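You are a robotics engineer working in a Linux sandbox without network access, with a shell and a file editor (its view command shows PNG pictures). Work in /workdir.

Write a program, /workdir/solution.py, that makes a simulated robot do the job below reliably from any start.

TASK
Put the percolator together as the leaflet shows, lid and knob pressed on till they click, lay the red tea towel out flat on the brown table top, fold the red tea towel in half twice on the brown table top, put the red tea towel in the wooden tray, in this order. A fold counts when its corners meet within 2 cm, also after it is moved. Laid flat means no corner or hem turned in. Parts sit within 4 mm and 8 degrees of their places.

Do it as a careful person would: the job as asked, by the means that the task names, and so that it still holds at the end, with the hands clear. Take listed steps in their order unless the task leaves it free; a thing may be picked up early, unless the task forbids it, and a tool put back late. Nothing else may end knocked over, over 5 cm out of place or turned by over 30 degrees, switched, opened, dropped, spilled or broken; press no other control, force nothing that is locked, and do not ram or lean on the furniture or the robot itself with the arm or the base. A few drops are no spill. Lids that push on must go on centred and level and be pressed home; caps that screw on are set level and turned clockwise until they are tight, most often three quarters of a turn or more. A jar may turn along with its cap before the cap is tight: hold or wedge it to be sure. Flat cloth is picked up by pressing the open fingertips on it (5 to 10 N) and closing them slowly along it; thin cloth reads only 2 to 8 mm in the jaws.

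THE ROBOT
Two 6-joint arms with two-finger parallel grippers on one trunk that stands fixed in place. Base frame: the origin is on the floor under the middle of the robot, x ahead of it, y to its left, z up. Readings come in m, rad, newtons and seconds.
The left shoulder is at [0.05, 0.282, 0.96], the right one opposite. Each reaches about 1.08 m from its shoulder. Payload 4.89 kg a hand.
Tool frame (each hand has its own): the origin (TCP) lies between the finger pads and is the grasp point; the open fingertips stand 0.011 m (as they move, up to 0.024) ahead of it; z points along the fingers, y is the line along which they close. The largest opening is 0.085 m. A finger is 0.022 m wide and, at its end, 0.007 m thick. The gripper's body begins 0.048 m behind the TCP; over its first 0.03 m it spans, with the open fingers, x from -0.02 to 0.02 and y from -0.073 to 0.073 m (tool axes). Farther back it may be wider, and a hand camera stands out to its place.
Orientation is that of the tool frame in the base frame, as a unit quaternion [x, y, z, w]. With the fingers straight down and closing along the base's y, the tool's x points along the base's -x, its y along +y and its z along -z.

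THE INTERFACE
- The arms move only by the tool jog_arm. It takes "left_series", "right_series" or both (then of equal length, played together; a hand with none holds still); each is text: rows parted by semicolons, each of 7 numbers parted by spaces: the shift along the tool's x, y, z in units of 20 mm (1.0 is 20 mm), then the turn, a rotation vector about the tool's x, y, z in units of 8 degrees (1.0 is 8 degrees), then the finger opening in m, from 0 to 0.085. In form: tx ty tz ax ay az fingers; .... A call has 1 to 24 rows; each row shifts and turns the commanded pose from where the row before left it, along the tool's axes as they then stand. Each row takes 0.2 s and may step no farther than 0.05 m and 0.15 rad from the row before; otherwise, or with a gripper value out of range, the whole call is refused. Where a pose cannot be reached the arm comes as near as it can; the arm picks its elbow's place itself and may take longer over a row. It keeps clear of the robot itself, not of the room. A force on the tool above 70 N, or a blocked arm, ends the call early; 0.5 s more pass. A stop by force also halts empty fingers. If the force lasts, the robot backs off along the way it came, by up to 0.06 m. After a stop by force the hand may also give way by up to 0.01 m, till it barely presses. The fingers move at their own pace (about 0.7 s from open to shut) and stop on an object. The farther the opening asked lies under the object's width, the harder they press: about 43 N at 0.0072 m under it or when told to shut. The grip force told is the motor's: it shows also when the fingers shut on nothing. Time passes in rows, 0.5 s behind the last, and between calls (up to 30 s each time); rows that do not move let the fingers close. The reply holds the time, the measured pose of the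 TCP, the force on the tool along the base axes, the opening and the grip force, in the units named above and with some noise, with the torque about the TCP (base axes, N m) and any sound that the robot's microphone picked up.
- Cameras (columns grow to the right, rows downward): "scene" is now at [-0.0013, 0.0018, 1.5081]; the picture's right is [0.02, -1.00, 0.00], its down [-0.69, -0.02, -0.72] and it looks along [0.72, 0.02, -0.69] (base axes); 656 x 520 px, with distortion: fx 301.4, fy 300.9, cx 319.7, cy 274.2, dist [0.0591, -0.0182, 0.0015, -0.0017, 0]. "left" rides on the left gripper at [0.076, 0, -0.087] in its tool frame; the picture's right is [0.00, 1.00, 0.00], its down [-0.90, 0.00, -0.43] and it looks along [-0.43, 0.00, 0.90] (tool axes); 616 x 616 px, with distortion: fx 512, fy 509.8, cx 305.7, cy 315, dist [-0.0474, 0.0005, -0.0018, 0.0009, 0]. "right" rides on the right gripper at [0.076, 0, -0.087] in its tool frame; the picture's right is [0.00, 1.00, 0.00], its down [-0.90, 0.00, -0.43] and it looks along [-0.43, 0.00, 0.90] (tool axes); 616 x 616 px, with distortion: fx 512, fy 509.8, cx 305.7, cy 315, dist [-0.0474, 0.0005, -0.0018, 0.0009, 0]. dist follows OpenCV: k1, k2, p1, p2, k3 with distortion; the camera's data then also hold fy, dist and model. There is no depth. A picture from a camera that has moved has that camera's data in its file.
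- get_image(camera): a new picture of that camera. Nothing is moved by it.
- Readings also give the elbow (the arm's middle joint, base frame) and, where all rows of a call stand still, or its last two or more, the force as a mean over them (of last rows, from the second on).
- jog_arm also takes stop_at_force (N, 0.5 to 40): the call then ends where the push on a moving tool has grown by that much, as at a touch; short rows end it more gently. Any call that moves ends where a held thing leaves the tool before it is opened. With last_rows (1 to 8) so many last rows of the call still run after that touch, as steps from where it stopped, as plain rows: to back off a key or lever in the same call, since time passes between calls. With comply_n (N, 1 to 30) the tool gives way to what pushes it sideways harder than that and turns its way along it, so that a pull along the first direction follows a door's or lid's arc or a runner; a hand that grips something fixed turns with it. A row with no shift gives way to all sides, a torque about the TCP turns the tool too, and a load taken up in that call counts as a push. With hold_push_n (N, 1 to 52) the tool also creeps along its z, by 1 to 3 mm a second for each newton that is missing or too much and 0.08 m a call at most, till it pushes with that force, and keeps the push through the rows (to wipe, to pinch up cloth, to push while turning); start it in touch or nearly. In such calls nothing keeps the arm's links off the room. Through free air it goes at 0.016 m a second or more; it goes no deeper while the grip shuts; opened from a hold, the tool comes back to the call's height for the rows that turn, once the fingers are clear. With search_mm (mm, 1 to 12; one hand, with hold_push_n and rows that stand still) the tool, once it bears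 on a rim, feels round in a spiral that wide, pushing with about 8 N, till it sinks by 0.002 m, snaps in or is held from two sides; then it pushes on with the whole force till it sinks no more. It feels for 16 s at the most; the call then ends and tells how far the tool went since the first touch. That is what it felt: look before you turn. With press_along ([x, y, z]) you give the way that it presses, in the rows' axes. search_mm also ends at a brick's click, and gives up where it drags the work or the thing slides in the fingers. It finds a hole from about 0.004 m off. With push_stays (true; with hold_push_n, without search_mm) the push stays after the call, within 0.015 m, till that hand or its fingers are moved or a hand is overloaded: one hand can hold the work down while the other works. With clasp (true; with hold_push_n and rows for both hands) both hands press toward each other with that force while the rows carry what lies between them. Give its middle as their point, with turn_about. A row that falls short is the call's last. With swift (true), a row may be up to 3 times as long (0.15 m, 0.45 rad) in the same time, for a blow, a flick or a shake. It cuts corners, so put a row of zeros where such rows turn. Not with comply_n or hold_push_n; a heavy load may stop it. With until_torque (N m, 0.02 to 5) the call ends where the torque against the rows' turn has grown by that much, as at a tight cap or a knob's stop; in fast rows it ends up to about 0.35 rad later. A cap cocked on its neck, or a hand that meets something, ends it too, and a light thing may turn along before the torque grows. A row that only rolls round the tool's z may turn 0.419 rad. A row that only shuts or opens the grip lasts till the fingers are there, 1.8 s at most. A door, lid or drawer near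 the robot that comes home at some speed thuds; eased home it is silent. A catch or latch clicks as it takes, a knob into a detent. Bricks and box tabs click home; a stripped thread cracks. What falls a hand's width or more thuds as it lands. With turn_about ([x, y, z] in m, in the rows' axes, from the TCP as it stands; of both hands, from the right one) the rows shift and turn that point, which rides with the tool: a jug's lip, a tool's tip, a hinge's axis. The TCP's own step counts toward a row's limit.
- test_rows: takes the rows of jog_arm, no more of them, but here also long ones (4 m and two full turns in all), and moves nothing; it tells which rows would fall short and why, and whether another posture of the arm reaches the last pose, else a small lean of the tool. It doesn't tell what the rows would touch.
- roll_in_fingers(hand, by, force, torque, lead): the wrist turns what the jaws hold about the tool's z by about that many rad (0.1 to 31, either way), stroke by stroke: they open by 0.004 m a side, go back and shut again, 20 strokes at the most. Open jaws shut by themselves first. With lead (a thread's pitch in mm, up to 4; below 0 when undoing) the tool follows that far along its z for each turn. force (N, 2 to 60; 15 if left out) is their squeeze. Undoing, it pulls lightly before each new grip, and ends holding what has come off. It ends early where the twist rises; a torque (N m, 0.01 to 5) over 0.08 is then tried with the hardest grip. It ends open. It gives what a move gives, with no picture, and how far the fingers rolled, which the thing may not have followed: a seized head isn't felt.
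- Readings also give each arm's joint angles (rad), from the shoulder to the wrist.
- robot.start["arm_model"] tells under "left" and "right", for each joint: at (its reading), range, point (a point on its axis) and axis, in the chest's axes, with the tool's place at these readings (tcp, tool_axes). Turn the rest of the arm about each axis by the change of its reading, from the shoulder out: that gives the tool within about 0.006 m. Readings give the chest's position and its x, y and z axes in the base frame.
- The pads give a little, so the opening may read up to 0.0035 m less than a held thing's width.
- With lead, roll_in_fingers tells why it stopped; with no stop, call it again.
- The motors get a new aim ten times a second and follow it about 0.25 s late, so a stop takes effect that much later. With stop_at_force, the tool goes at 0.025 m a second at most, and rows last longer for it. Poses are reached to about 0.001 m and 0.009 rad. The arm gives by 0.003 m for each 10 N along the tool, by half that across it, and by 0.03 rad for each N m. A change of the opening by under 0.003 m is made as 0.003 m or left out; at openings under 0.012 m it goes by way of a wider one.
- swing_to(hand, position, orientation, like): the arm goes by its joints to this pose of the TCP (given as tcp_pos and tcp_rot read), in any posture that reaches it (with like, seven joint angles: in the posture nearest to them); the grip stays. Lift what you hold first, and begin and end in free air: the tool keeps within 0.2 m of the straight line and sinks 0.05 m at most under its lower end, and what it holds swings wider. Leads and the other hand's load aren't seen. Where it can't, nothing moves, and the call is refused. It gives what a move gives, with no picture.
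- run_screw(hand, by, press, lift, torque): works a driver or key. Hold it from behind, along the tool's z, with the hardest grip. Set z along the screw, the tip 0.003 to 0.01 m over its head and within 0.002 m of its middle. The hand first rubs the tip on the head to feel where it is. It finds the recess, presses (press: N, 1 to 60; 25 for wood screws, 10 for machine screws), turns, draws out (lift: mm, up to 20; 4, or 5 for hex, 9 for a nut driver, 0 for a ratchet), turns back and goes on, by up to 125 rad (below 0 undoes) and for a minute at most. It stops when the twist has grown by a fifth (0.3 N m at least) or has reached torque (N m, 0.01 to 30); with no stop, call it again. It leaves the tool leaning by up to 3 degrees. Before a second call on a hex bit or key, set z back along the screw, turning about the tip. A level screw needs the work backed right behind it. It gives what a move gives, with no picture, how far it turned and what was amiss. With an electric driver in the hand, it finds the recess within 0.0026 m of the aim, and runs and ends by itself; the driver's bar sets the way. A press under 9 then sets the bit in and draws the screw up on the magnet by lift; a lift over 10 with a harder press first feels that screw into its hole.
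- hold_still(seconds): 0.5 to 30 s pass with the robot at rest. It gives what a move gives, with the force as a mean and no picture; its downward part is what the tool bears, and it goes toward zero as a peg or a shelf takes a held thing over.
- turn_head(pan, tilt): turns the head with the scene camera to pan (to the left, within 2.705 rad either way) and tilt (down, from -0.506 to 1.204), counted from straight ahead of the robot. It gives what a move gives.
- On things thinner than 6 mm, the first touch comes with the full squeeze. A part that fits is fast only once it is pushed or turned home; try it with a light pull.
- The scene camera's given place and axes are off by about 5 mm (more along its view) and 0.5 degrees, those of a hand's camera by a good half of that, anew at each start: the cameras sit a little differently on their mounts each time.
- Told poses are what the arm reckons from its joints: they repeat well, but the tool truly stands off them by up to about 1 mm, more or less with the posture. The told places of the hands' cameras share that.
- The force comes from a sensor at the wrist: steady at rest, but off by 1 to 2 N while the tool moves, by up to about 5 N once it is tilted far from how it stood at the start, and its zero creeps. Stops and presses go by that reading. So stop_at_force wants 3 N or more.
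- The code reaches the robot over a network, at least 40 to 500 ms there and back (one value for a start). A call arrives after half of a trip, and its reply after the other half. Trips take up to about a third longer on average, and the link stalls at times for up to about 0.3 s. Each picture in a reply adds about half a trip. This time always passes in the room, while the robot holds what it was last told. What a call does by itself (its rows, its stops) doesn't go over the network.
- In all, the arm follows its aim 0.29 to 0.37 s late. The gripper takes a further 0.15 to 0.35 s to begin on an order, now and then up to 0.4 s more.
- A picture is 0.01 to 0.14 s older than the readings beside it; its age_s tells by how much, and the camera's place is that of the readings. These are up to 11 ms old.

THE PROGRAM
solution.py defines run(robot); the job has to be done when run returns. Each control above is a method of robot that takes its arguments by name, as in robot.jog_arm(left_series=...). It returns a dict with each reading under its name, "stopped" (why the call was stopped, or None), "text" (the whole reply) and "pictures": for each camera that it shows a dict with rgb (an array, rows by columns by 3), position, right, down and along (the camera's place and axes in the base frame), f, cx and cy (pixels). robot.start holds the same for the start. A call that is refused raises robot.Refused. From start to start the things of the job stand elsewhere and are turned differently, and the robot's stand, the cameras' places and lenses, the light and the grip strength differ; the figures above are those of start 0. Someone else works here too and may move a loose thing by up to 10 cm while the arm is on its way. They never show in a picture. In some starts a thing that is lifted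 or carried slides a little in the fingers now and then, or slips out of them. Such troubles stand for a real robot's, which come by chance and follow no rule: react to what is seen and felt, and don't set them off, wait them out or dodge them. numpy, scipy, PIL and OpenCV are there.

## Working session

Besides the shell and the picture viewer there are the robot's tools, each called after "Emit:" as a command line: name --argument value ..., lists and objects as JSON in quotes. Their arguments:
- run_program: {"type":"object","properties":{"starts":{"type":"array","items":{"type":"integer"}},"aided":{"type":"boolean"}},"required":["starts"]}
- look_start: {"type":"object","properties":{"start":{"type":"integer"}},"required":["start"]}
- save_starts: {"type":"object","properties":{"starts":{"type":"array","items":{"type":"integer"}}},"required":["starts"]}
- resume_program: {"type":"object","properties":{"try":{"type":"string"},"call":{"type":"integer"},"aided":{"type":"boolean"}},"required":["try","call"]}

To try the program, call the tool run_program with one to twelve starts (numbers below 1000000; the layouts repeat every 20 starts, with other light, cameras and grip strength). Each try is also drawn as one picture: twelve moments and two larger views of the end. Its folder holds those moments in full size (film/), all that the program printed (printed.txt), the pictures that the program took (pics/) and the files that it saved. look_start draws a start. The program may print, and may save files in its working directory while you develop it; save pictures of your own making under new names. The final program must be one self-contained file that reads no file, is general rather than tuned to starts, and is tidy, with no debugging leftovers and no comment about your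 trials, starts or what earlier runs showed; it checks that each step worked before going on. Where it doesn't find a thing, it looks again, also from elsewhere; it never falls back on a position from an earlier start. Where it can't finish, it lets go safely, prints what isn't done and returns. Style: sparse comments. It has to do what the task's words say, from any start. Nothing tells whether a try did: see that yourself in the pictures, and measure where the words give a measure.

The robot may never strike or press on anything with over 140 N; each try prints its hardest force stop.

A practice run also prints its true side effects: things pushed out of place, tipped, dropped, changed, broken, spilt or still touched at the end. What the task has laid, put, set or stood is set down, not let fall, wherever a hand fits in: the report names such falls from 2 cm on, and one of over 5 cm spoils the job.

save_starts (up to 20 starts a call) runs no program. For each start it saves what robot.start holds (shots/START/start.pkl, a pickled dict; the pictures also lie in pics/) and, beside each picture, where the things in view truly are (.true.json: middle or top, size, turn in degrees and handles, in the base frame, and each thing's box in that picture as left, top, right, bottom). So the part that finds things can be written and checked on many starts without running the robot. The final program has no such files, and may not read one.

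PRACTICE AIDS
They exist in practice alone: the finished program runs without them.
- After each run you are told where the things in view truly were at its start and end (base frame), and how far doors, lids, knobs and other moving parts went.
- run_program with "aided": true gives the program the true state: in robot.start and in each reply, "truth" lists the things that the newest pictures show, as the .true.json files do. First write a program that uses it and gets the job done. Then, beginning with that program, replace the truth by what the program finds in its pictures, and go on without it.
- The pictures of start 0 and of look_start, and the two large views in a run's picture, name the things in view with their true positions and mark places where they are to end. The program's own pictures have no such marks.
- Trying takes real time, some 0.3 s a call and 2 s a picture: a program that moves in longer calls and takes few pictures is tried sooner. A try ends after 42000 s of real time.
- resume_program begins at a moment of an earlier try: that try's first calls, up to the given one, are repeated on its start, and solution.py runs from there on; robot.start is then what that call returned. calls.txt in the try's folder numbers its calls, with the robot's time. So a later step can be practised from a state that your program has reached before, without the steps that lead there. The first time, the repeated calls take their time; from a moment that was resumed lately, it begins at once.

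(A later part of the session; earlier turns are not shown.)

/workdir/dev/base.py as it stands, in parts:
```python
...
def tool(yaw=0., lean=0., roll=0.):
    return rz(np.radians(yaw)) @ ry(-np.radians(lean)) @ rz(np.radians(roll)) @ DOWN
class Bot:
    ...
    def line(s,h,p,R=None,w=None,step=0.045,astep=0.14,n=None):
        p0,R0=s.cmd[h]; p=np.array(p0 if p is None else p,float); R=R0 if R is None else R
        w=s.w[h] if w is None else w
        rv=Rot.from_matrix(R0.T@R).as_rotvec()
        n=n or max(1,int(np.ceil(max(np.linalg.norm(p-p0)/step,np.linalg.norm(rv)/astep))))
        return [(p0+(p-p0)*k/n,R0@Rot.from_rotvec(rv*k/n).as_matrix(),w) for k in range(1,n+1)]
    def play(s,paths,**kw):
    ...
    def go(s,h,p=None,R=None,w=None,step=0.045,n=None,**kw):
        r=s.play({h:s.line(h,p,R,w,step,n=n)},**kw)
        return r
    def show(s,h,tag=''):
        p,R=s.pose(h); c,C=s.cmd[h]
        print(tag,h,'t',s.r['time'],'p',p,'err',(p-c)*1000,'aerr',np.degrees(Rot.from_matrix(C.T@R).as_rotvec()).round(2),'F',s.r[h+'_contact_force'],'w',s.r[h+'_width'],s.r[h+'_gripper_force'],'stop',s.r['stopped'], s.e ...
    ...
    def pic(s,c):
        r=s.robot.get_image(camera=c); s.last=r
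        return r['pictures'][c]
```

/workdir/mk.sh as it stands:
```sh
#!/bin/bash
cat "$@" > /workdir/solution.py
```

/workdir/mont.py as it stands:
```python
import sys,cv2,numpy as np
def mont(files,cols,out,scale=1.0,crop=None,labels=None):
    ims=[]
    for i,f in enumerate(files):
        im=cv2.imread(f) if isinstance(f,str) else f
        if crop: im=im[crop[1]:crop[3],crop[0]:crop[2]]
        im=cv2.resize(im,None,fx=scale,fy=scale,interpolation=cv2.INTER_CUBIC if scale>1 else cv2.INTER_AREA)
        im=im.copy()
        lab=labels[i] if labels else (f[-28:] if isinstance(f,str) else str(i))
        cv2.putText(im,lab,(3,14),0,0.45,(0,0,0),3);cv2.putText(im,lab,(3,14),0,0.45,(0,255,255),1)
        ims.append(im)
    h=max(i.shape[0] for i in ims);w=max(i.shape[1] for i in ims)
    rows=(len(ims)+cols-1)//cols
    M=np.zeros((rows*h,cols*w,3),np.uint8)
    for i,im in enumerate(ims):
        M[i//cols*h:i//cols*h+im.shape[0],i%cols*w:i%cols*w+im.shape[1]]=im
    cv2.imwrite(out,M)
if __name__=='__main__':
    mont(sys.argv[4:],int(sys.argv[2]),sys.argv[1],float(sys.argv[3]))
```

Emit:
run_program --starts '[0]' --aided true

```text
start 0: the program ran to its end; ended at 24 s after 19 calls; force stops 0; side effects: none; picture: runs/002_start0/film.png
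truly, at the start (base frame, m): percolator pot middle [0.918, -0.2, 0.802], turned 0.0 degrees; pump stem middle [0.712, -0.254, 0.798], turned -54.0 degrees; grounds basket middle [0.946, -0.402, 0.759], turned -149.0 degrees; spreader disc middle [0.659, -0.014, 0.747], turned -9.0 degrees; percolator lid middle [0.713, -0.374, 0.754], turned 22.0 degrees; lid knob middle [0.924, -0.32, 0.753], turned 26.0 degrees; red tea towel middle [0.885, 0.067, 0.759], its own corners [[0.805, 0.096, 0.741], [0.902, 0.114, 0.743], [1.059, 0.069, 0.741], [0.885, -0.024, 0.741]], 28% lying open; brown table top top [0.91, 0.1, 0.74], turned -90.0 degrees; wooden tray inside top [0.839, 0.455, 0.744], turned -89.0 degrees
truly, at the end (base frame, m): percolator pot middle [0.918, -0.2, 0.802], turned 0.0 degrees; pump stem middle [0.712, -0.254, 0.798], turned -54.0 degrees; grounds basket middle [0.946, -0.402, 0.759], turned -149.0 degrees; spreader disc middle [0.659, -0.014, 0.747], turned -9.0 degrees; percolator lid middle [0.713, -0.374, 0.754], turned 22.0 degrees; lid knob middle [0.924, -0.32, 0.753], turned 26.0 degrees; red tea towel middle [0.885, 0.067, 0.759], its own corners [[0.805, 0.096, 0.741], [0.902, 0.114, 0.743], [1.059, 0.069, 0.741], [0.885, -0.024, 0.741]], 28% lying open
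chest position', 'chest axes', 'head pan, tilt', 'truth', 'pictures']) dict_keys([])
 right t 2.3 p [ 0.7999 -0.3308  0.9998] err [-0.1 -0.8 -0.2] aerr [0.04 0.33 0.11] F [-0.3, 0.4, 1.8] w 0.0851 0.0 stop None ["left joints allow a turn about the tool's z of: [3.142, -2.793]", "right joints allow a turn about the tool's z of: [2.967, -2.967]"]
 left t 2.3 p [0.8    0.0993 0.9993] err [ 0.  -0.7 -0.7] aerr [ 0.11  0.23 -0.23] F [0.2, 0.5, 0.3] w 0.0851 0.1 stop None ["left joints allow a turn about the tool's z of: [3.142, -2.793]", "right joints allow a turn about the tool's z of: [2.967, -2.967]"]
taken dict_keys(['stopped', 'text', 'taken', 'truth', 'pictures'])
 right t 5.0 p [ 0.9299 -0.2501  0.98  ] err [-0.1 -0.1  0. ] aerr [ 0.    0.46 -0.  ] F [-0.5, 0.9, 1.6] w 0.0851 0.0 stop None ["right joints allow a turn about the tool's z of: [2.967, -2.967]"]
 right t 7.9 p [ 0.9299 -0.379   0.98  ] err [-0.1  1.   0. ] aerr [-0.1   0.2   0.05] F [0.0, 1.1, 1.8] w 0.0851 0.0 stop None ["right joints allow a turn about the tool's z of: [3.142, -2.967]"]
 right t 11.7 p [ 0.7001 -0.3002  0.949 ] err [ 0.1 -0.2 -1. ] aerr [ 0.11 -0.    0.23] F [0.0, -0.3, 0.4] w 0.0851 0.0 stop None ["right joints allow a turn about the tool's z of: [2.967, -2.967]"]
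 right t 14.6 p [ 0.8197 -0.3304  0.9302] err [-0.3 -0.4  0.2] aerr [-0.21 -0.1   0.25] F [-0.1, 0.0, 0.1] w 0.0851 0.1 stop None ["right joints allow a turn about the tool's z of: [2.967, -2.967]"]
 right t 17.2 p [ 0.5996 -0.3303  0.9302] err [-0.4 -0.3  0.2] aerr [ 0.11 -0.27 -0.03] F [0.0, 0.6, 0.8] w 0.0851 0.1 stop None ["right joints allow a turn about the tool's z of: [3.142, -2.967]"]
 right t 19.0 p [ 0.5595 -0.3101  0.7904] err [-0.5 -0.1  0.4] aerr [ 0.1  -0.03 -0.05] F [0.1, 1.4, 1.5] w 0.0851 0.0 stop None ["right joints allow a turn about the tool's z of: [2.967, -2.967]"]
 left t 21.1 p [0.8    0.0795 0.8997] err [ 0.  -0.5 -0.3] aerr [ 0.11  0.11 -0.23] F [0.3, 0.2, 0.2] w 0.0851 0.0 stop None ["left joints allow a turn about the tool's z of: [3.316, -2.793]"]
 left t 23.4 p [ 0.6598 -0.0001  0.84  ] err [-0.2 -0.1  0. ] aerr [ 0.11  0.   -0.23] F [0.0, -0.1, 0.1] w 0.0851 0.0 stop None ["left joints allow a turn about the tool's z of: [3.491, -2.618]"]
left hand would fall short: row 1 (row 1: joint 3 at its end (1 is at the shoulder); short by 0.182 m and 0.0 rad; no clear posture reaches the last pose from here) dict_keys(['stopped', 'text', 'left hand would fall short', 'truth', 'pictures'])
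```

```bash
cd /workdir; ls runs/002_start0 runs/002_start0/pics; cat runs/002_start0/printed.txt | head -30; cat runs/002_start0/calls.txt | cut -c1-200; python3 mont.py v/a.png 3 1.0 $(ls runs/002_start0/pics/*.png | grep -v 000_)
```

```text
runs/002_start0:
calls.txt
film
film.png
pics
printed.txt
solution.py

runs/002_start0/pics:
000_left.json
000_left.png
000_right.json
000_right.png
000_scene.json
000_scene.png
002_right.json
002_right.png
003_left.json
003_left.png
005_right.json
005_right.png
008_right.json
008_right.png
011_right.json
011_right.png
013_right.json
013_right.png
017_right.json
017_right.png
019_left.json
019_left.png
022_left.json
022_left.png
time: 2.3
left_tcp_pos: [0.8, 0.0993, 0.9993]
left_tcp_rot: [-0.002, 1.0, -0.001, -0.002]
left_contact_force: [0.2, 0.5, 0.3]
left_moment: [-0.1, 0.04, 0.0]
left_width: 0.0851
left_gripper_force: 0.1
left_joint angles: [0.241, 0.798, 0.0, 0.813, 1.607, 1.569, 0.244]
left_elbow: [0.3539, 0.3411, 1.257]
right_tcp_pos: [0.7999, -0.3308, 0.9998]
right_tcp_rot: [0.001, 0.925, 0.0, 0.38]
right_contact_force: [-0.3, 0.4, 1.8]
right_moment: [-0.06, 0.1, -0.07]
right_width: 0.0851
right_gripper_force: 0.0
right_joint angles: [-0.079, 0.442, 0.0, 1.796, 3.016, 1.517, -0.054]
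right_elbow: [0.2421, -0.427, 1.3439]
left joints allow a turn about the tool's z of: [3.142, -2.793]
right joints allow a turn about the tool's z of: [2.967, -2.967]
chest position: [0.0001, -0.0001, 0.9601]
chest axes: [[1.0, 0.0, 0.0], [0.0, 1.0, 0.0001], [0.0, -0.0001, 1.0]]
head pan, tilt: [0.023, 0.766] dict_keys(['stopped', 'text', 'time', 'left_tcp_pos', 'left_tcp_rot', 'left_contact_force', 'left_moment', 'left_width', 'left_gripper_force', 'left_joint angles', 'left_elbow', 'right_tcp_pos', 'right_tcp_rot', 'right_contact_force', 'right_moment', 'right_width', 'right_gripper_force', 'right_joint angles', 'right_elbow', "left joints allow a turn about the tool's z of", "right joints allow a turn about the tool's z of", 'chest position', 'chest axes', 'head pan, tilt', 'truth', 'pictures']) dict_keys([])
 right t 2.3 p [ 0.7999 -0.3308  0.9998] err [-0.1 -0.8 -0.2] aerr [0.04 0.33 0.11] F [-0.3, 0.4, 1.8] w 0.0851 0.0 stop None ["left joints allow a turn about the tool's z of: [3.142, -2.793]", "right joints allow a turn about the tool's z of: [2.967, -2.967]"]
 left t 2.3 p [0.8    0.0993 0.9993] err [ 0.  -0.7 -0.7] aerr [ 0.11  0.23 -0.23] F [0.2, 0.5, 0.3] w 0.0851 0.1 stop None ["left joints allow a turn about the tool's z of: [3.142, -2.793]", "right joints allow a turn about the tool's z of: [2.967, -2.967]"]
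taken dict_keys(['stopped', 'text', 'taken', 'truth', 'pictures'])
 right t 5.0 p [ 0.9299 -0.2501  0.98  ] err [-0.1 -0.1  0. ] aerr [ 0.    0.46 -0.  ] F [-0.5, 0.9, 1.6] w 0.0851 0.0 stop None ["right joints allow a turn about the tool's z of: [2.967, -2.967]"]
 right t 7.9 p [ 0.9299 -0.379   0.98  ] err [-0.1  1.   0. ] aerr [-0.1   0.2   0.05] F [0.0, 1.1, 1.8] w 0.0851 0.0 stop None ["right joints allow a turn about the tool's z of: [3.142, -2.967]"]
 right t 11.7 p [ 0.7001 -0.3002  0.949 ] err [ 0.1 -0.2 -1. ] aerr [ 0.11 -0.    0.23] F [0.0, -0.3, 0.4] w 0.0851 0.0 stop None ["right joints allow a turn about the tool's z of: [2.967, -2.967]"]
 right t 14.6 p [ 0.8197 -0.3304  0.9302] err [-0.3 -0.4  0.2] aerr [-0.21 -0.1   0.25] F [-0.1, 0.0, 0.1] w 0.0851 0.1 stop None ["right joints allow a turn about the tool's z of: [2.967, -2.967]"]
 right t 17.2 p [ 0.5996 -0.3303  0.9302] err [-0.4 -0.3  0.2] aerr [ 0.11 -0.27 -0.03] F [0.0, 0.6, 0.8] w 0.0851 0.1 stop None ["right joints allow a turn about the tool's z of: [3.142, -2.967]"]
1 2.3 s jog_arm
2 2.6 s get_image
3 3.1 s get_image
4 5.0 s jog_arm
5 5.3 s get_image
6 7.9 s jog_arm
7 8.3 s get_image
8 11.7 s jog_arm
9 12.0 s get_image
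10 14.6 s jog_arm
11 14.9 s get_image
12 17.2 s jog_arm
13 19.0 s jog_arm
14 19.4 s get_image
15 21.1 s jog_arm
16 21.4 s get_image
17 23.4 s jog_arm
18 23.7 s get_image
19 24.3 s test_rows
```

View /workdir/v/a.png

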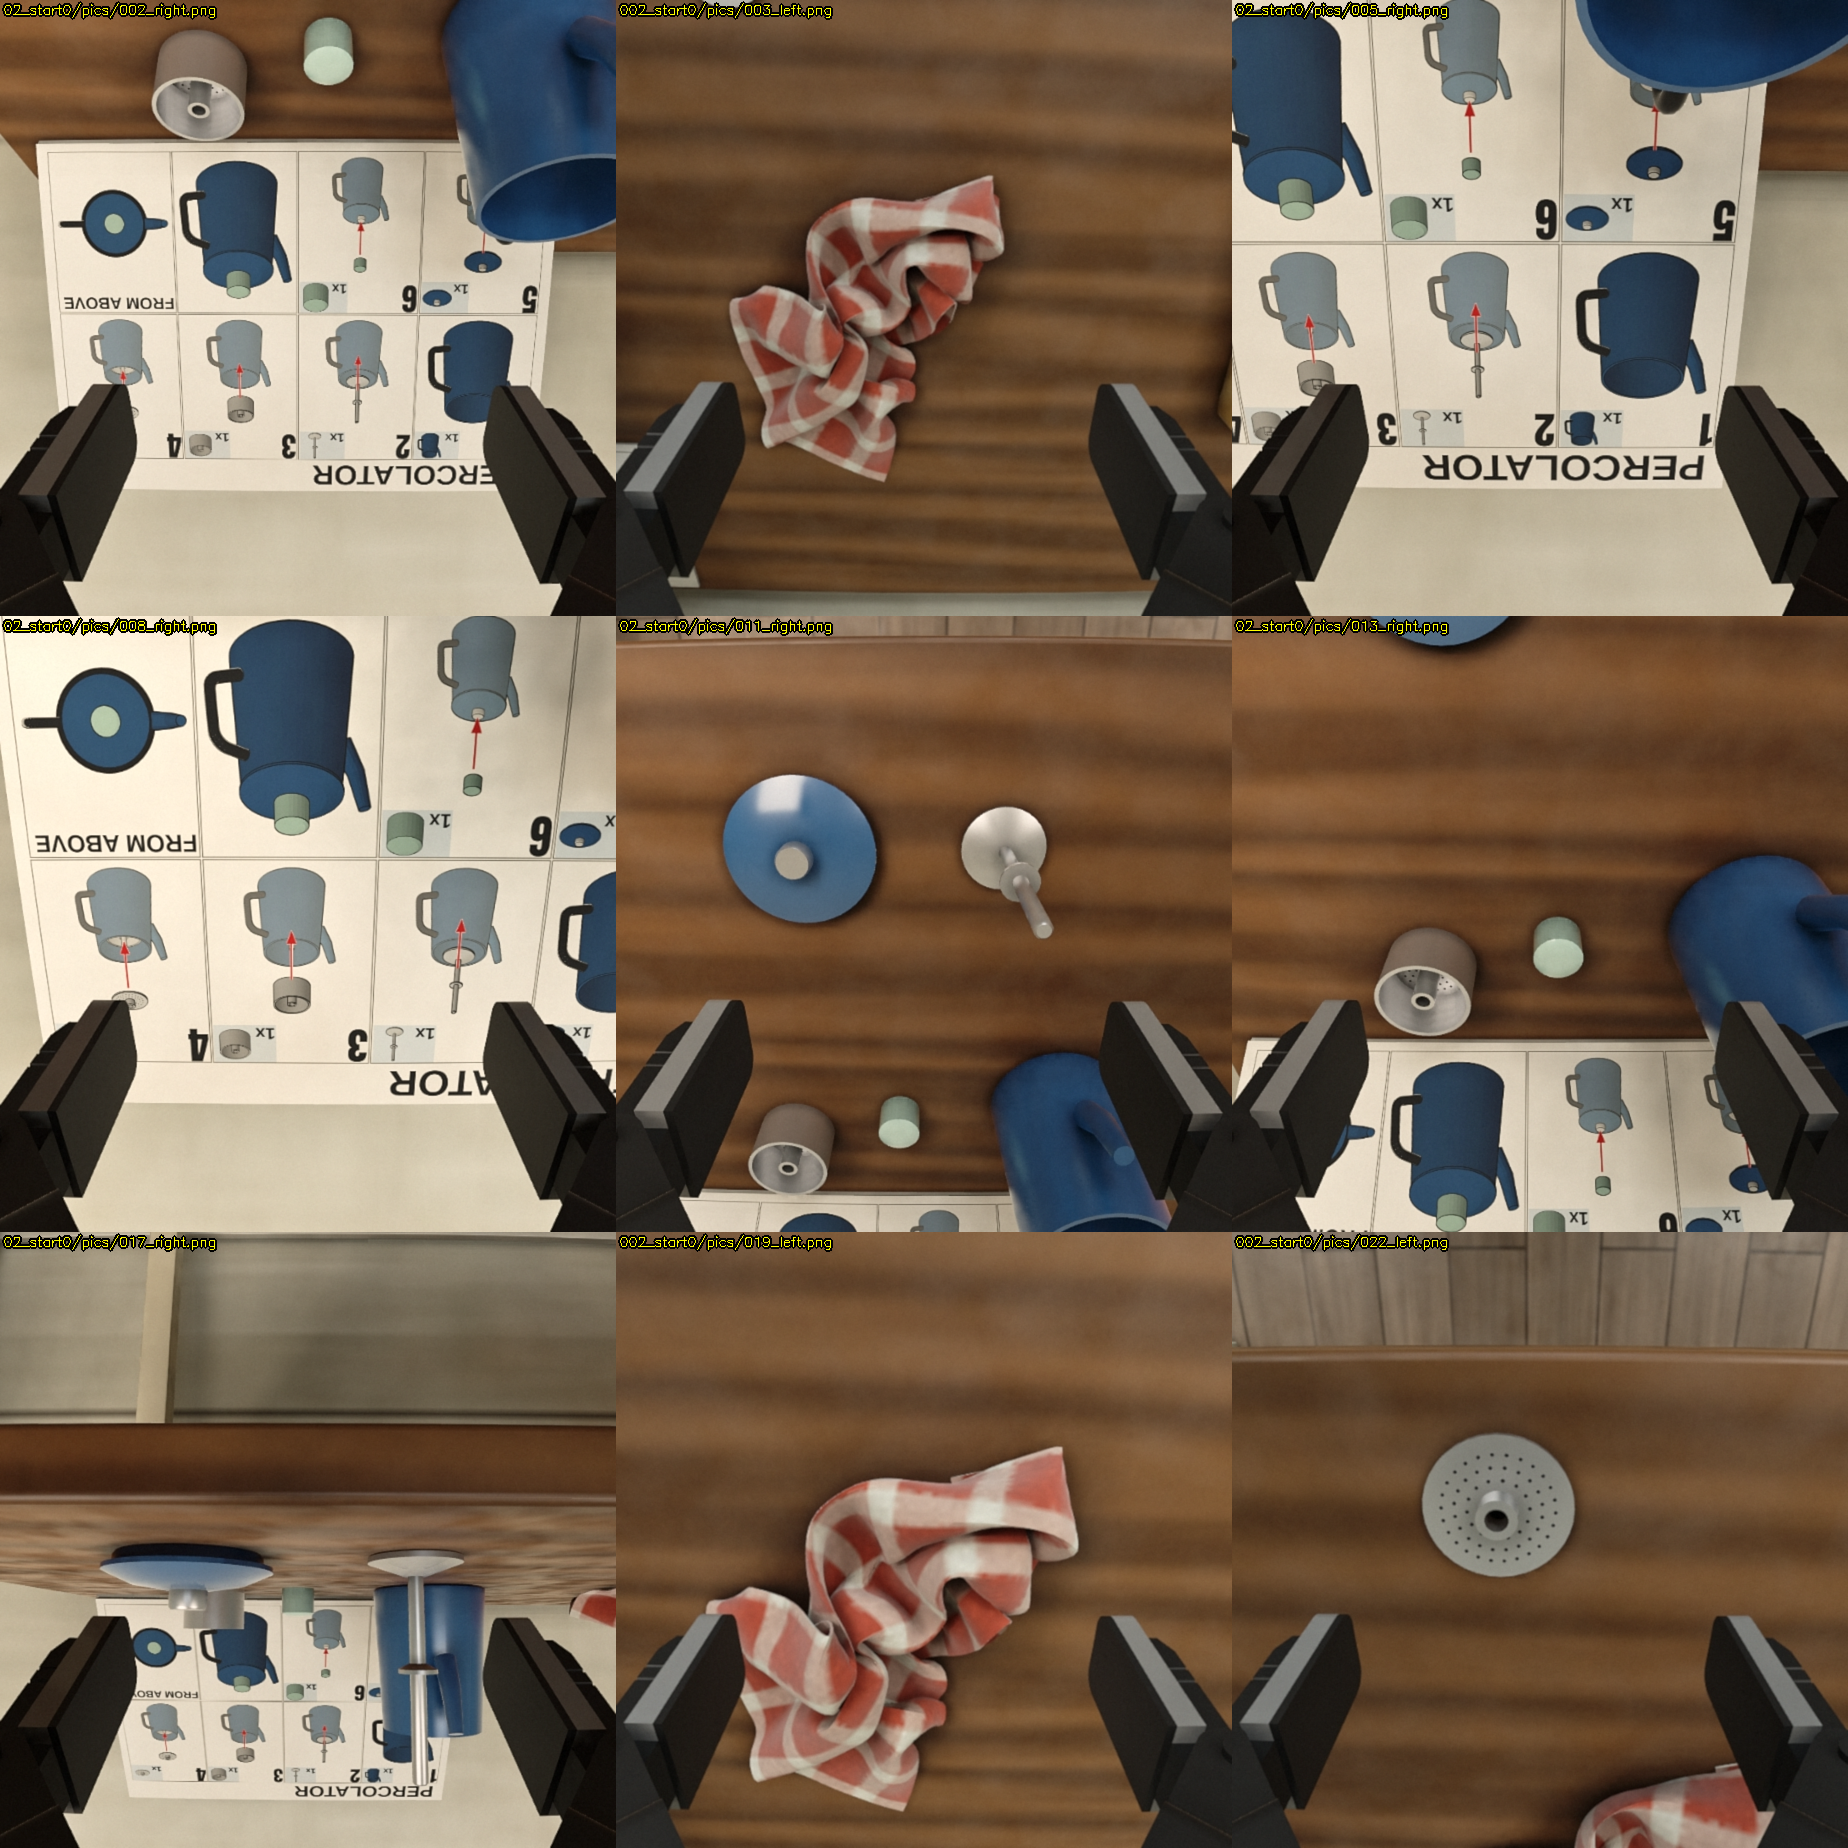

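```bash
cd /workdir; which gcc g++ cc; python3 -c "import numba" ; python3 -c "import torch"; python3 -c "import sklearn";  python3 -c "import matplotlib; print('mpl')"; pip list 2>/dev/null | head -30
cat >> dev/base.py <<'E'
    def towel(s,tag=''):
        t=[t for t in (s.r.get('truth') or []) if t['name']=='red tea towel'] if isinstance(s.r.get('truth'),list) else s.r.get('truth')
        print(tag,'TOWEL',t)
E
cat > dev/e2.py <<'E'
def run(robot):
    b=Bot(robot)
    print(robot.start['truth'])
    b.play({'right':b.line('right',[0.5,-0.35,1.1],tool(0,0)),'left':b.line('left',[0.86,0.13,0.86],tool(0,10),0.06)})
    b.pic('left')
    b.go('left',[0.86,0.13,0.78],w=0.06); b.show('left')
    b.go('left',[0.86,0.13,0.74],stop_at_force=5,step=0.005); b.show('left')
    b.go('left',b.cmd['left'][0]+[0,0,0.003],n=1);
    b.go('left',w=0.0,n=1); b.show('left'); b.pic('left')
    b.go('left',[0.80,0.13,1.2],tool(0,10)); b.show('left');
    b.go('left',[0.62,0.05,1.25],tool(0,10)); b.show('left');
    b.pic('scene'); print(b.last['truth'])
    b.go('right',[0.62,-0.30,1.05],tool(90,65)); b.show('right')
    b.pic('right'); print(b.last['truth'])
    b.pic('left')
    b.go('left',R=tool(-80,10)); b.show('left');
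    b.pic('right'); print(b.last['truth'])
    b.pic('scene')
E
./mk.sh dev/base.py dev/e2.py
```

```text
which: no gcc in (/usr/local/sbin:/usr/local/bin:/usr/sbin:/usr/bin:/sbin:/bin)
which: no g++ in (/usr/local/sbin:/usr/local/bin:/usr/sbin:/usr/bin:/sbin:/bin)
which: no cc in (/usr/local/sbin:/usr/local/bin:/usr/sbin:/usr/bin:/sbin:/bin)
Traceback (most recent call last):
  File "<string>", line 1, in <module>
    import numba
ModuleNotFoundError: No module named 'numba'
Traceback (most recent call last):
  File "<string>", line 1, in <module>
    import torch
ModuleNotFoundError: No module named 'torch'
Traceback (most recent call last):
  File "<string>", line 1, in <module>
    import sklearn
ModuleNotFoundError: No module named 'sklearn'
Traceback (most recent call last):
  File "<string>", line 1, in <module>
    import matplotlib; print('mpl')
    ^^^^^^^^^^^^^^^^^
ModuleNotFoundError: No module named 'matplotlib'
```

Emit:
run_program --starts '[18]' --aided true

```text
start 18: the program ran to its end; ended at 22 s after 16 calls; force stops 0; side effects: perc towel is still touched; picture: runs/003_start18/film.png
truly, at the start (base frame, m): percolator pot middle [0.899, -0.135, 0.802], turned 59.0 degrees; pump stem middle [0.892, -0.412, 0.798], turned -172.0 degrees; grounds basket middle [0.674, -0.03, 0.759], turned -79.0 degrees; spreader disc middle [0.752, -0.062, 0.747], turned 90.0 degrees; percolator lid middle [0.685, -0.275, 0.754], turned -60.0 degrees; lid knob middle [0.753, -0.142, 0.753], turned 94.0 degrees; red tea towel middle [0.848, 0.111, 0.759], its own corners [[0.775, 0.118, 0.741], [0.865, 0.155, 0.744], [0.99, 0.15, 0.741], [0.84, -0.001, 0.741]], 27% lying open; brown table top top [0.91, 0.1, 0.74], turned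 -90.0 degrees; wooden tray inside top [0.835, 0.462, 0.744], turned -103.0 degrees
truly, at the end (base frame, m): percolator pot middle [0.899, -0.135, 0.802], turned 59.0 degrees; pump stem middle [0.892, -0.412, 0.798], turned -172.0 degrees; grounds basket middle [0.674, -0.03, 0.759], turned -79.0 degrees; spreader disc middle [0.752, -0.062, 0.747], turned 90.0 degrees; percolator lid middle [0.685, -0.275, 0.754], turned -60.0 degrees; lid knob middle [0.753, -0.142, 0.753], turned 94.0 degrees; red tea towel middle [0.616, 0.069, 1.155], its own corners [[0.632, 0.109, 1.06], [0.632, 0.042, 1.211], [0.694, 0.004, 1.037], [0.587, 0.111, 0.994]], 11% lying open; brown table top top [0.91, 0.1, 0.74], turned -90.0 degrees; wooden tray inside top [0.835, 0.462, 0.744], turned -103.0 degrees
z': [0.74, 0.778]}, {'name': 'spreader disc', 'centre': [0.752, -0.062, 0.747], 'size': [0.06, 0.057, 0.014], 'yaw': 90.0, 'tilt': 0, 'foot_top_z': [0.74, 0.754]}, {'name': 'percolator lid', 'centre': [0.685, -0.275, 0.754], 'size': [0.089, 0.089, 0.029], 'yaw': -60.0, 'tilt': 0, 'foot_top_z': [0.74, 0.769]}, {'name': 'lid knob', 'centre': [0.753, -0.142, 0.753], 'size': [0.03, 0.03, 0.026], 'yaw': 94.0, 'tilt': 0, 'foot_top_z': [0.74, 0.766]}, {'name': 'red tea towel', 'centre': [0.602, 0.049, 1.156], 'corners': [[0.696, 0.1, 1.034], [0.546, 0.054, 1.16], [0.567, -0.035, 1.183], [0.708, 0.087, 1.035]], 'top_z': 1.269, 'own_corners': [[0.562, 0.069, 1.062], [0.631, 0.061, 1.21], [0.696, 0.1, 1.034], [0.557, 0.024, 0.995]], 'lies_open': 0.11}, {'name': 'brown table top', 'top': [0.91, 0.1, 0.74], 'size': [1.34, 0.6], 'yaw': -90.0}, {'name': 'wooden tray inside', 'top': [0.835, 0.462, 0.744], 'size': [0.204, 0.274], 'yaw': -103.0}]
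 left t 21.6 p [0.6191 0.0515 1.2483] err [-0.9  1.5 -1.7] aerr [ 0.   -0.02  0.23] F [-0.4, -0.1, -0.8] w 0.0038 47.2 stop None ["left joints allow a turn about the tool's z of: [1.92, -4.014]"]
[{'name': 'percolator pot', 'centre': [0.899, -0.135, 0.802], 'size': [0.17, 0.1, 0.125], 'yaw': 59.0, 'tilt': 0, 'foot_top_z': [0.74, 0.865]}, {'name': 'pump stem', 'centre': [0.892, -0.412, 0.798], 'size': [0.05, 0.05, 0.116], 'yaw': -172.0, 'tilt': 0, 'foot_top_z': [0.74, 0.856]}, {'name': 'grounds basket', 'centre': [0.674, -0.03, 0.759], 'size': [0.058, 0.057, 0.038], 'yaw': -79.0, 'tilt': 0, 'foot_top_z': [0.74, 0.778]}, {'name': 'spreader disc', 'centre': [0.752, -0.062, 0.747], 'size': [0.06, 0.057, 0.014], 'yaw': 90.0, 'tilt': 0, 'foot_top_z': [0.74, 0.754]}, {'name': 'percolator lid', 'centre': [0.685, -0.275, 0.754], 'size': [0.089, 0.089, 0.029], 'yaw': -60.0, 'tilt': 0, 'foot_top_z': [0.74, 0.769]}, {'name': 'lid knob', 'centre': [0.753, -0.142, 0.753], 'size': [0.03, 0.03, 0.026], 'yaw': 94.0, 'tilt': 0, 'foot_top_z': [0.74, 0.766]}, {'name': 'red tea towel', 'centre': [0.616, 0.069, 1.155], 'corners': [[0.613, 0.124, 1.158], [0.525, 0.087, 1.177], [0.684, -0.013, 1.036], [0.691, 0.003, 1.036]], 'top_z': 1.268, 'own_corners': [[0.632, 0.108, 1.06], [0.632, 0.042, 1.211], [0.691, 0.003, 1.036], [0.592, 0.113, 0.994]], 'lies_open': 0.11}, {'name': 'brown table top', 'top': [0.91, 0.1, 0.74], 'size': [1.34, 0.6], 'yaw': -90.0}, {'name': 'wooden tray inside', 'top': [0.835, 0.462, 0.744], 'size': [0.204, 0.274], 'yaw': -103.0}]
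```

```bash
cd /workdir; d=$(ls -d runs/* | tail -1); cat $d/printed.txt | cut -c1-600;  python3 mont.py v/a.png 3 1.0 $(ls $d/pics/*.png | grep -v 000_)
```

```text
[{'name': 'percolator pot', 'centre': [0.899, -0.135, 0.802], 'size': [0.17, 0.1, 0.125], 'yaw': 59.0, 'tilt': 0, 'foot_top_z': [0.74, 0.865]}, {'name': 'pump stem', 'centre': [0.892, -0.412, 0.798], 'size': [0.05, 0.05, 0.116], 'yaw': -172.0, 'tilt': 0, 'foot_top_z': [0.74, 0.856]}, {'name': 'grounds basket', 'centre': [0.674, -0.03, 0.759], 'size': [0.058, 0.057, 0.038], 'yaw': -79.0, 'tilt': 0, 'foot_top_z': [0.74, 0.778]}, {'name': 'spreader disc', 'centre': [0.752, -0.062, 0.747], 'size': [0.06, 0.057, 0.014], 'yaw': 90.0, 'tilt': 0, 'foot_top_z': [0.74, 0.754]}, {'name': 'percolator lid'
 left t 5.5 p [0.8599 0.1295 0.78  ] err [-0.1 -0.5  0. ] aerr [-0.24  0.13 -0.09] F [-0.2, 0.6, 0.0] w 0.0605 0.1 stop None ["left joints allow a turn about the tool's z of: [3.142, -2.793]"]
 left t 7.3 p [0.8599 0.1293 0.7644] err [0. 0. 0.] aerr [0. 0. 0.] F [-0.1, 0.8, 1.6] w 0.0605 0.3 stop stopped in row 6 (left hand): the force on the tool changed by as much as was asked; the commanded pose now lies on the row's line, as far along as the tool got ["left joints allow a turn about the tool's z of: [3.142, -2.793]", "stopped in row 6 (left hand): the force on the tool changed by as much as was asked; the commanded pose now lies on the row's line, as far along as the tool got"]
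 left t 10.4 p [0.8607 0.1295 0.7687] err [0.8 0.2 1.3] aerr [-0.1  -0.34  0.12] F [-1.3, 0.0, 3.0] w 0.0038 46.3 stop None ["left joints allow a turn about the tool's z of: [3.142, -2.793]"]
 left t 13.2 p [0.7989 0.131  1.1989] err [-1.1  1.  -1.1] aerr [ 0.01 -0.1   0.11] F [-0.5, -0.2, -1.1] w 0.0038 46.9 stop None ["left joints allow a turn about the tool's z of: [3.142, -2.793]"]
 left t 15.0 p [0.6191 0.051  1.2483] err [-0.9  1.  -1.7] aerr [ 0.01 -0.1   0.11] F [-0.2, -0.1, -1.0] w 0.0038 47.3 stop None ["left joints allow a turn about the tool's z of: [3.316, -2.618]"]
[{'name': 'percolator pot', 'centre': [0.899, -0.135, 0.802], 'size': [0.17, 0.1, 0.125], 'yaw': 59.0, 'tilt': 0, 'foot_top_z': [0.74, 0.865]}, {'name': 'pump stem', 'centre': [0.892, -0.412, 0.798], 'size': [0.05, 0.05, 0.116], 'yaw': -172.0, 'tilt': 0, 'foot_top_z': [0.74, 0.856]}, {'name': 'grounds basket', 'centre': [0.674, -0.03, 0.759], 'size': [0.058, 0.057, 0.038], 'yaw': -79.0, 'tilt': 0, 'foot_top_z': [0.74, 0.778]}, {'name': 'spreader disc', 'centre': [0.752, -0.062, 0.747], 'size': [0.06, 0.057, 0.014], 'yaw': 90.0, 'tilt': 0, 'foot_top_z': [0.74, 0.754]}, {'name': 'percolator lid'
 right t 18.6 p [ 0.6194 -0.2997  1.0502] err [-0.6  0.3  0.2] aerr [ 0.16 -0.07 -0.2 ] F [2.4, 1.2, 0.8] w 0.0851 0.1 stop None ["right joints allow a turn about the tool's z of: [5.411, -0.698]"]
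[{'name': 'percolator pot', 'centre': [0.899, -0.135, 0.802], 'size': [0.17, 0.1, 0.125], 'yaw': 59.0, 'tilt': 0, 'foot_top_z': [0.74, 0.865]}, {'name': 'pump stem', 'centre': [0.892, -0.412, 0.798], 'size': [0.05, 0.05, 0.116], 'yaw': -172.0, 'tilt': 0, 'foot_top_z': [0.74, 0.856]}, {'name': 'grounds basket', 'centre': [0.674, -0.03, 0.759], 'size': [0.058, 0.057, 0.038], 'yaw': -79.0, 'tilt': 0, 'foot_top_z': [0.74, 0.778]}, {'name': 'spreader disc', 'centre': [0.752, -0.062, 0.747], 'size': [0.06, 0.057, 0.014], 'yaw': 90.0, 'tilt': 0, 'foot_top_z': [0.74, 0.754]}, {'name': 'percolator lid'
 left t 21.6 p [0.6191 0.0515 1.2483] err [-0.9  1.5 -1.7] aerr [ 0.   -0.02  0.23] F [-0.4, -0.1, -0.8] w 0.0038 47.2 stop None ["left joints allow a turn about the tool's z of: [1.92, -4.014]"]
[{'name': 'percolator pot', 'centre': [0.899, -0.135, 0.802], 'size': [0.17, 0.1, 0.125], 'yaw': 59.0, 'tilt': 0, 'foot_top_z': [0.74, 0.865]}, {'name': 'pump stem', 'centre': [0.892, -0.412, 0.798], 'size': [0.05, 0.05, 0.116], 'yaw': -172.0, 'tilt': 0, 'foot_top_z': [0.74, 0.856]}, {'name': 'grounds basket', 'centre': [0.674, -0.03, 0.759], 'size': [0.058, 0.057, 0.038], 'yaw': -79.0, 'tilt': 0, 'foot_top_z': [0.74, 0.778]}, {'name': 'spreader disc', 'centre': [0.752, -0.062, 0.747], 'size': [0.06, 0.057, 0.014], 'yaw': 90.0, 'tilt': 0, 'foot_top_z': [0.74, 0.754]}, {'name': 'percolator lid'
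```

View /workdir/v/a.png

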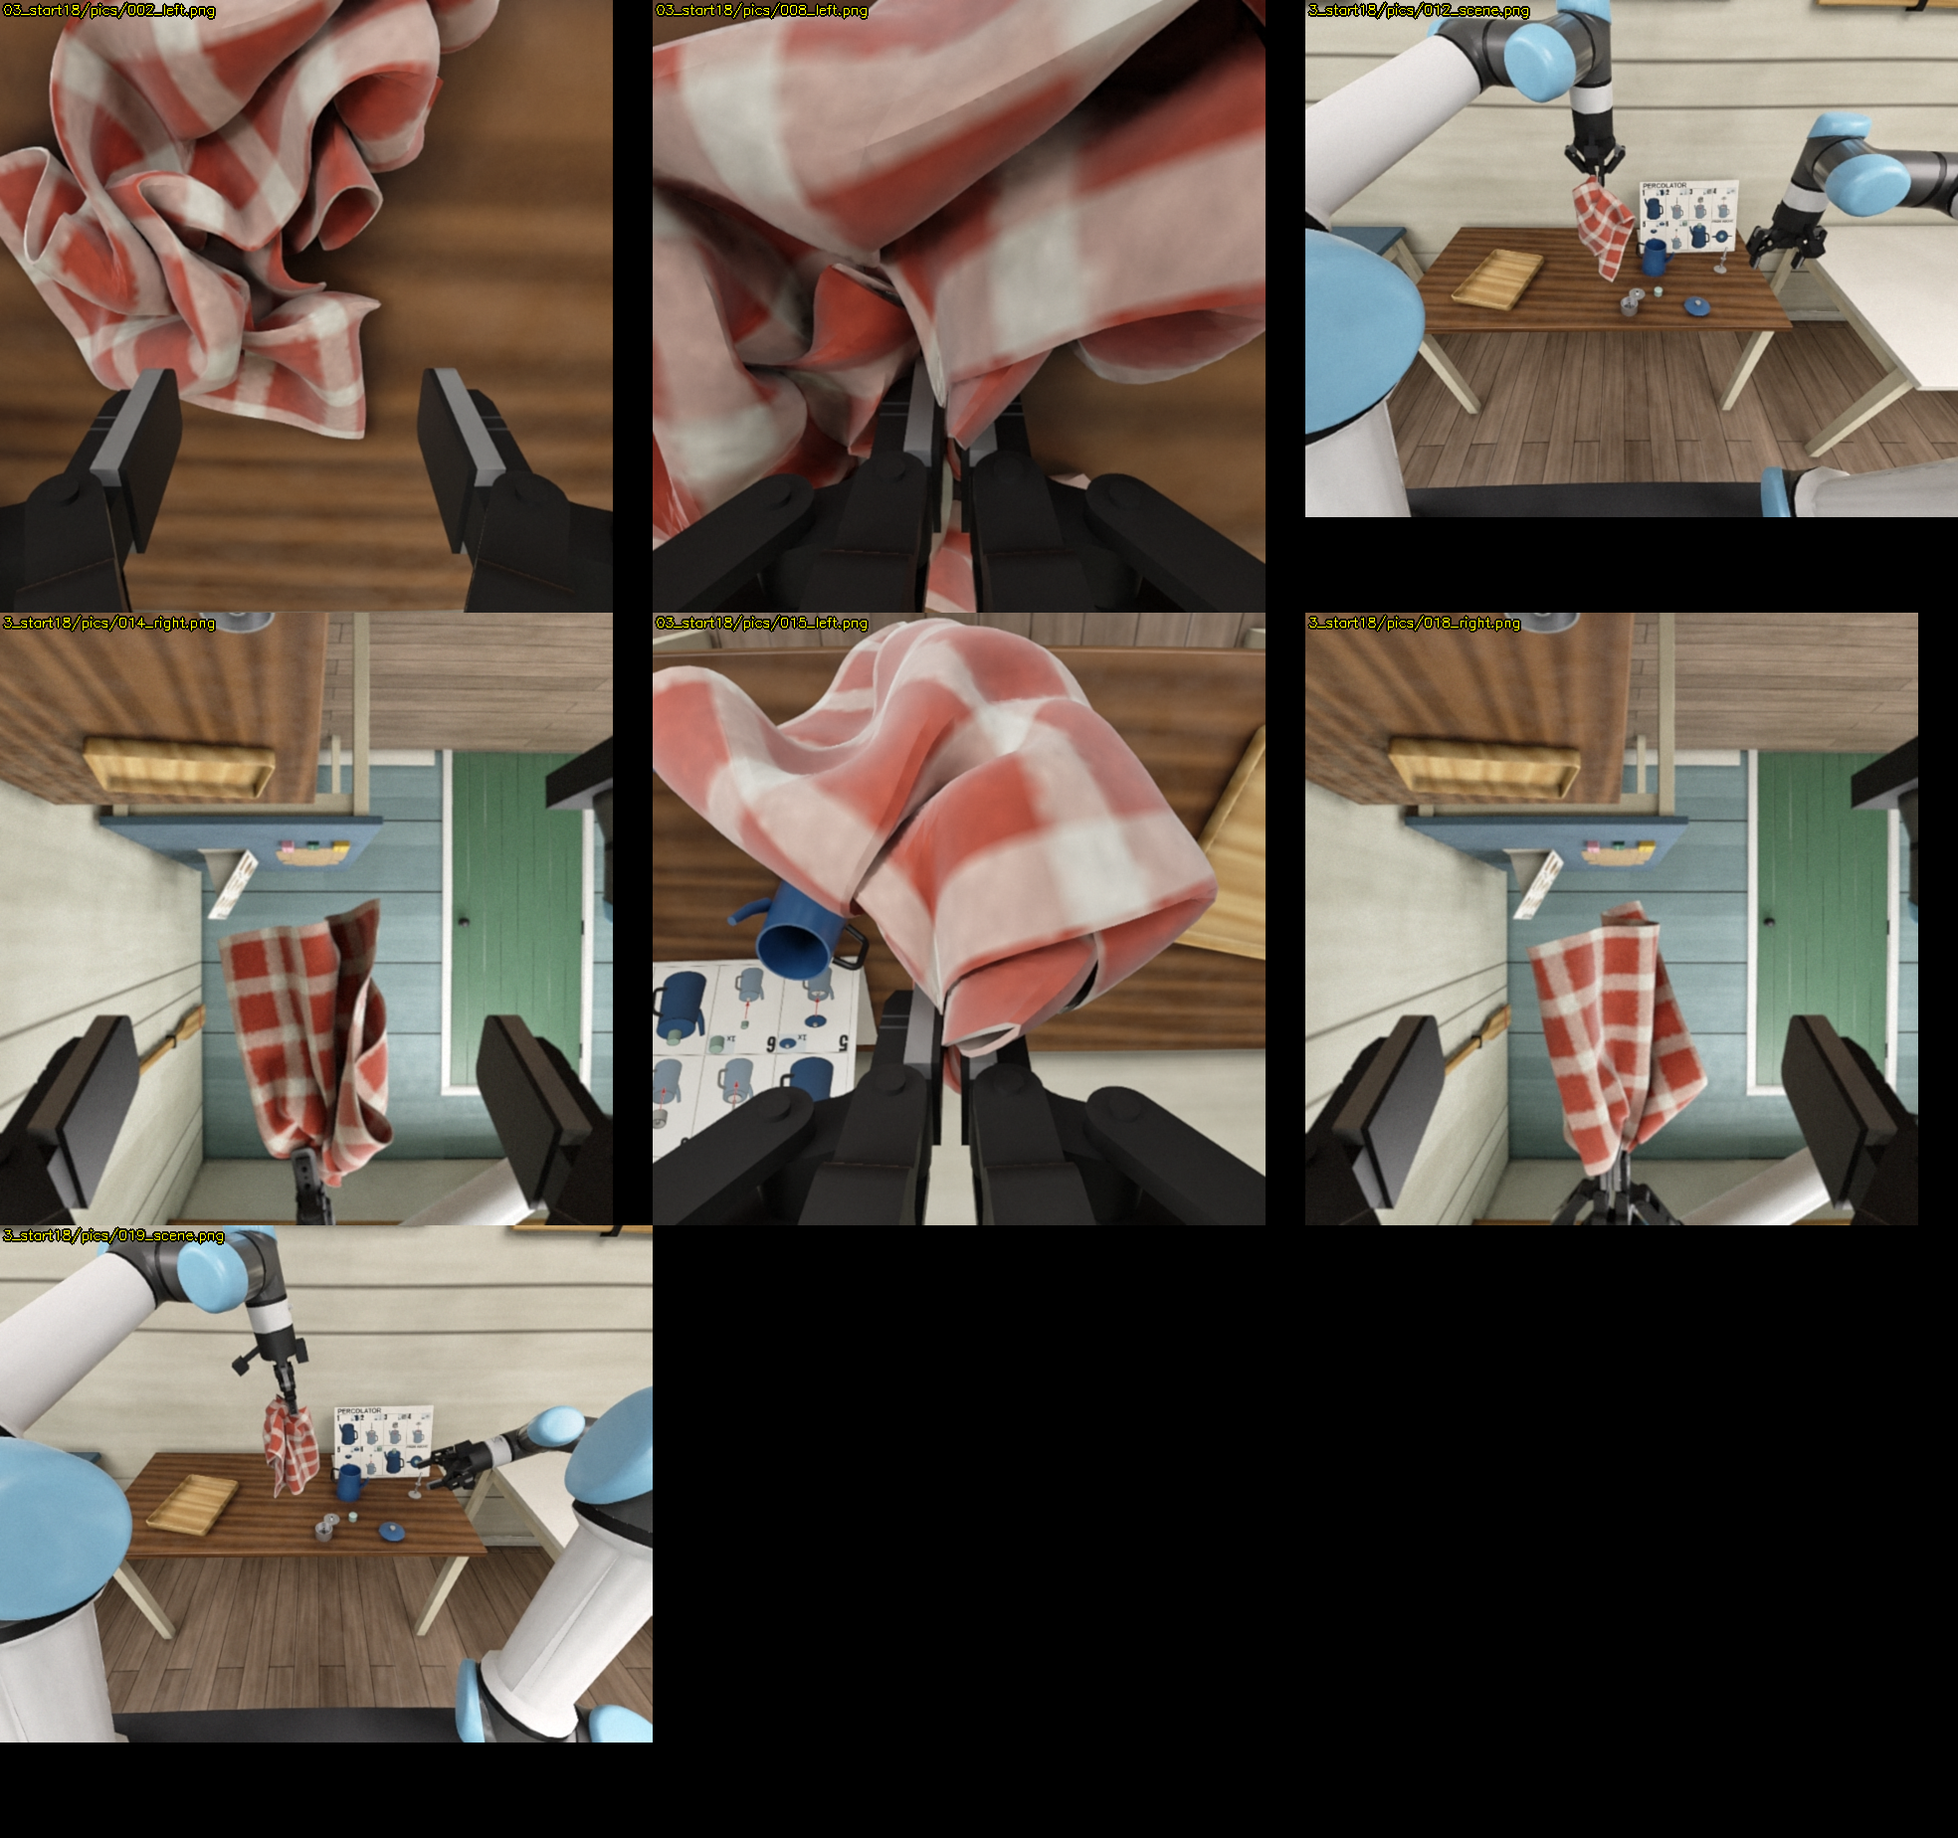

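```bash
cd /workdir; cat > dev/kin.py <<'E'
class Arm:
    def __init__(s, model, chest):
        use=[i for i,a in enumerate(model['axis']) if np.any(a)]
        s.use=use
        s.at=np.array(model['at'])[use]; s.range=np.array(model['range'])[use]
        s.point=np.array(model['point'])[use]+chest; s.axis=np.array(model['axis'])[use]
        s.axis/=np.linalg.norm(s.axis,axis=1)[:,None]
        s.tcp=np.array(model['tcp'])+chest; s.axes=Rot.from_matrix(np.array(model['tool_axes']).T).as_matrix()
    def fk(s,q):
        turns=Rot.from_rotvec(s.axis*(q-s.at)[:,None]).as_matrix()
        R=np.eye(3); t=np.zeros(3); P=[]; A=[]
        for T,p,a in zip(turns,s.point,s.axis):
            P.append(R@p+t); A.append(R@a)
            t=t+R@(p-T@p); R=R@T
        return R@s.tcp+t,R@s.axes,np.array(P),np.array(A)
    def ik(s,p,R,q,iters=40):
        q=np.array(q,float)
        for _ in range(iters):
            p0,R0,P,A=s.fk(q)
            e=np.r_[p-p0,0.3*Rot.from_matrix(R@R0.T).as_rotvec()]
            if np.linalg.norm(e)<2e-4: return q
            J=np.vstack([np.cross(A,p0-P).T,0.3*A.T])
            d=np.linalg.solve(J.T@J+1e-4*np.eye(6),J.T@e)
            q=np.clip(q+d*min(1,0.4/np.abs(d).max()),s.range[:,0],s.range[:,1])
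        return None
E
cat > t1.py <<'E'
exec(open('dev/base.py').read()); exec(open('dev/kin.py').read())
d=pickle.load(open('shots/0/start.pkl','rb'))
A={h:Arm(d['arm_model'][h],np.array(d['chest position'])) for h in('left','right')}
print(A['right'].ik(np.array([0.8,-0.33,1.0]),tool(0,45),A['right'].at))
print(A['left'].ik(np.array([0.8,0.1,1.0]),tool(0,0),A['left'].at))
def path(h,*poses):
    q=A[h].at; p0,R0,_,_=A[h].fk(q)
    for p,R in poses:
        p=np.array(p); rv=Rot.from_matrix(R0.T@R).as_rotvec()
        for k in range(1,9):
            q=A[h].ik(p0+(p-p0)*k/8,R0@Rot.from_rotvec(rv*k/8).as_matrix(),q)
            if q is None: return None
        p0,R0=p,R
    return q
if __name__=='__main__':
  for h,y in(('right',-0.19),('right',0.0),('left',0.1),('left',0.25)):
    for z in(0.76,0.9,1.0,1.1,1.2):
        out=[]
        for lean in(0,10,20,30,45,60):
            x=0.6
            while x<1.3:
                q=path(h,([x,y,z],tool(0,lean)))
                if q is None or q[2]<0.25: break
                x+=0.01
            out.append(round(x-0.01,2))
        print(h,y,z,out)
  for yaw in(45,60,75,90):
    for roll in (0,90,-90):
      print(yaw,roll,path('right',([0.62,-0.1,1.0],tool(yaw,90)),([0.62,-0.1,1.0],tool(yaw,90,roll))),path('left',([0.62,0.2,1.0],tool(-yaw,90)),([0.62,0.2,1.0],tool(-yaw,90,roll))))
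E
time python3 t1.py
```

```text
[-0.0779  0.4428  1.7984  3.0253  1.5157 -0.0552]
[0.2413 0.7943 0.8171 1.6115 1.5707 0.2412]
right -0.19 0.76 [0.95, 0.99, 1.02, 1.05, 1.08, 1.09]
right -0.19 0.9 [0.93, 0.97, 1.01, 1.05, 1.09, 1.1]
right -0.19 1.0 [0.89, 0.94, 0.99, 1.03, 1.08, 1.1]
right -0.19 1.1 [0.85, 0.9, 0.95, 1.0, 1.05, 1.09]
right -0.19 1.2 [0.78, 0.84, 0.89, 0.95, 1.01, 1.06]
right 0.0 0.76 [0.87, 0.91, 0.95, 0.98, 1.01, 1.01]
right 0.0 0.9 [0.85, 0.9, 0.94, 0.97, 1.01, 1.03]
right 0.0 1.0 [0.82, 0.87, 0.91, 0.95, 1.0, 1.03]
right 0.0 1.1 [0.77, 0.82, 0.87, 0.92, 0.97, 1.01]
right 0.0 1.2 [0.69, 0.75, 0.81, 0.86, 0.93, 0.98]
left 0.1 0.76 [0.92, 0.96, 0.99, 1.02, 1.05, 1.06]
left 0.1 0.9 [0.9, 0.94, 0.98, 1.02, 1.06, 1.08]
left 0.1 1.0 [0.86, 0.91, 0.96, 1.0, 1.05, 1.07]
left 0.1 1.1 [0.82, 0.87, 0.92, 0.96, 1.02, 1.06]
left 0.1 1.2 [0.75, 0.81, 0.86, 0.91, 0.98, 1.02]
left 0.25 0.76 [0.96, 1.0, 1.04, 1.07, 1.1, 1.1]
left 0.25 0.9 [0.94, 0.98, 1.03, 1.06, 1.1, 1.12]
left 0.25 1.0 [0.91, 0.96, 1.0, 1.04, 1.09, 1.12]
left 0.25 1.1 [0.86, 0.92, 0.96, 1.01, 1.06, 1.1]
left 0.25 1.2 [0.8, 0.86, 0.91, 0.96, 1.03, 1.07]
45 0 [ 0.038   0.7321  2.1246  4.4277  0.8233 -0.0001] [-0.2237  0.7134  2.1961  4.4803  0.5614 -0.    ]
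45 90 [ 0.0382  0.7322  2.1246  4.428   0.8235 -1.5705] [-0.2238  0.7132  2.1962  4.4795  0.5613  1.57  ]
45 -90 [0.0381 0.7322 2.1247 4.4276 0.8234 1.5703] [-0.2238  0.7138  2.1958  4.4811  0.5614 -1.5701]
60 0 [-0.0541  0.7645  2.0168  4.3522  0.4695 -0.0001] [-0.2862  0.7519  2.0575  4.3801  0.2372 -0.    ]
60 90 [-0.054   0.7647  2.0166  4.3532  0.4695 -1.5698] [-0.2862  0.7518  2.0574  4.3798  0.2371  1.5706]
60 -90 [-0.0541  0.7644  2.0171  4.3515  0.4694  1.5697] [-0.2862  0.752   2.0574  4.3803  0.2372 -1.5707]
75 0 [-0.0969  0.8195  1.8562  4.2469  0.1648  0.0002] [-0.3002  0.81    1.8835  4.2494 -0.0386 -0.0149]
75 90 [-0.0969  0.8194  1.8563  4.2472  0.1648 -1.5704] [-0.3002  0.8103  1.8826  4.2515 -0.0386  1.5586]
75 -90 [-0.0969  0.8195  1.8565  4.2463  0.1648  1.5701] [-0.3002  0.8126  1.875   4.2719 -0.0386 -1.5573]
90 0 None None
90 90 None None
90 -90 None None
real	0m19.657s
user	0m19.715s
sys	0m0.068s
```

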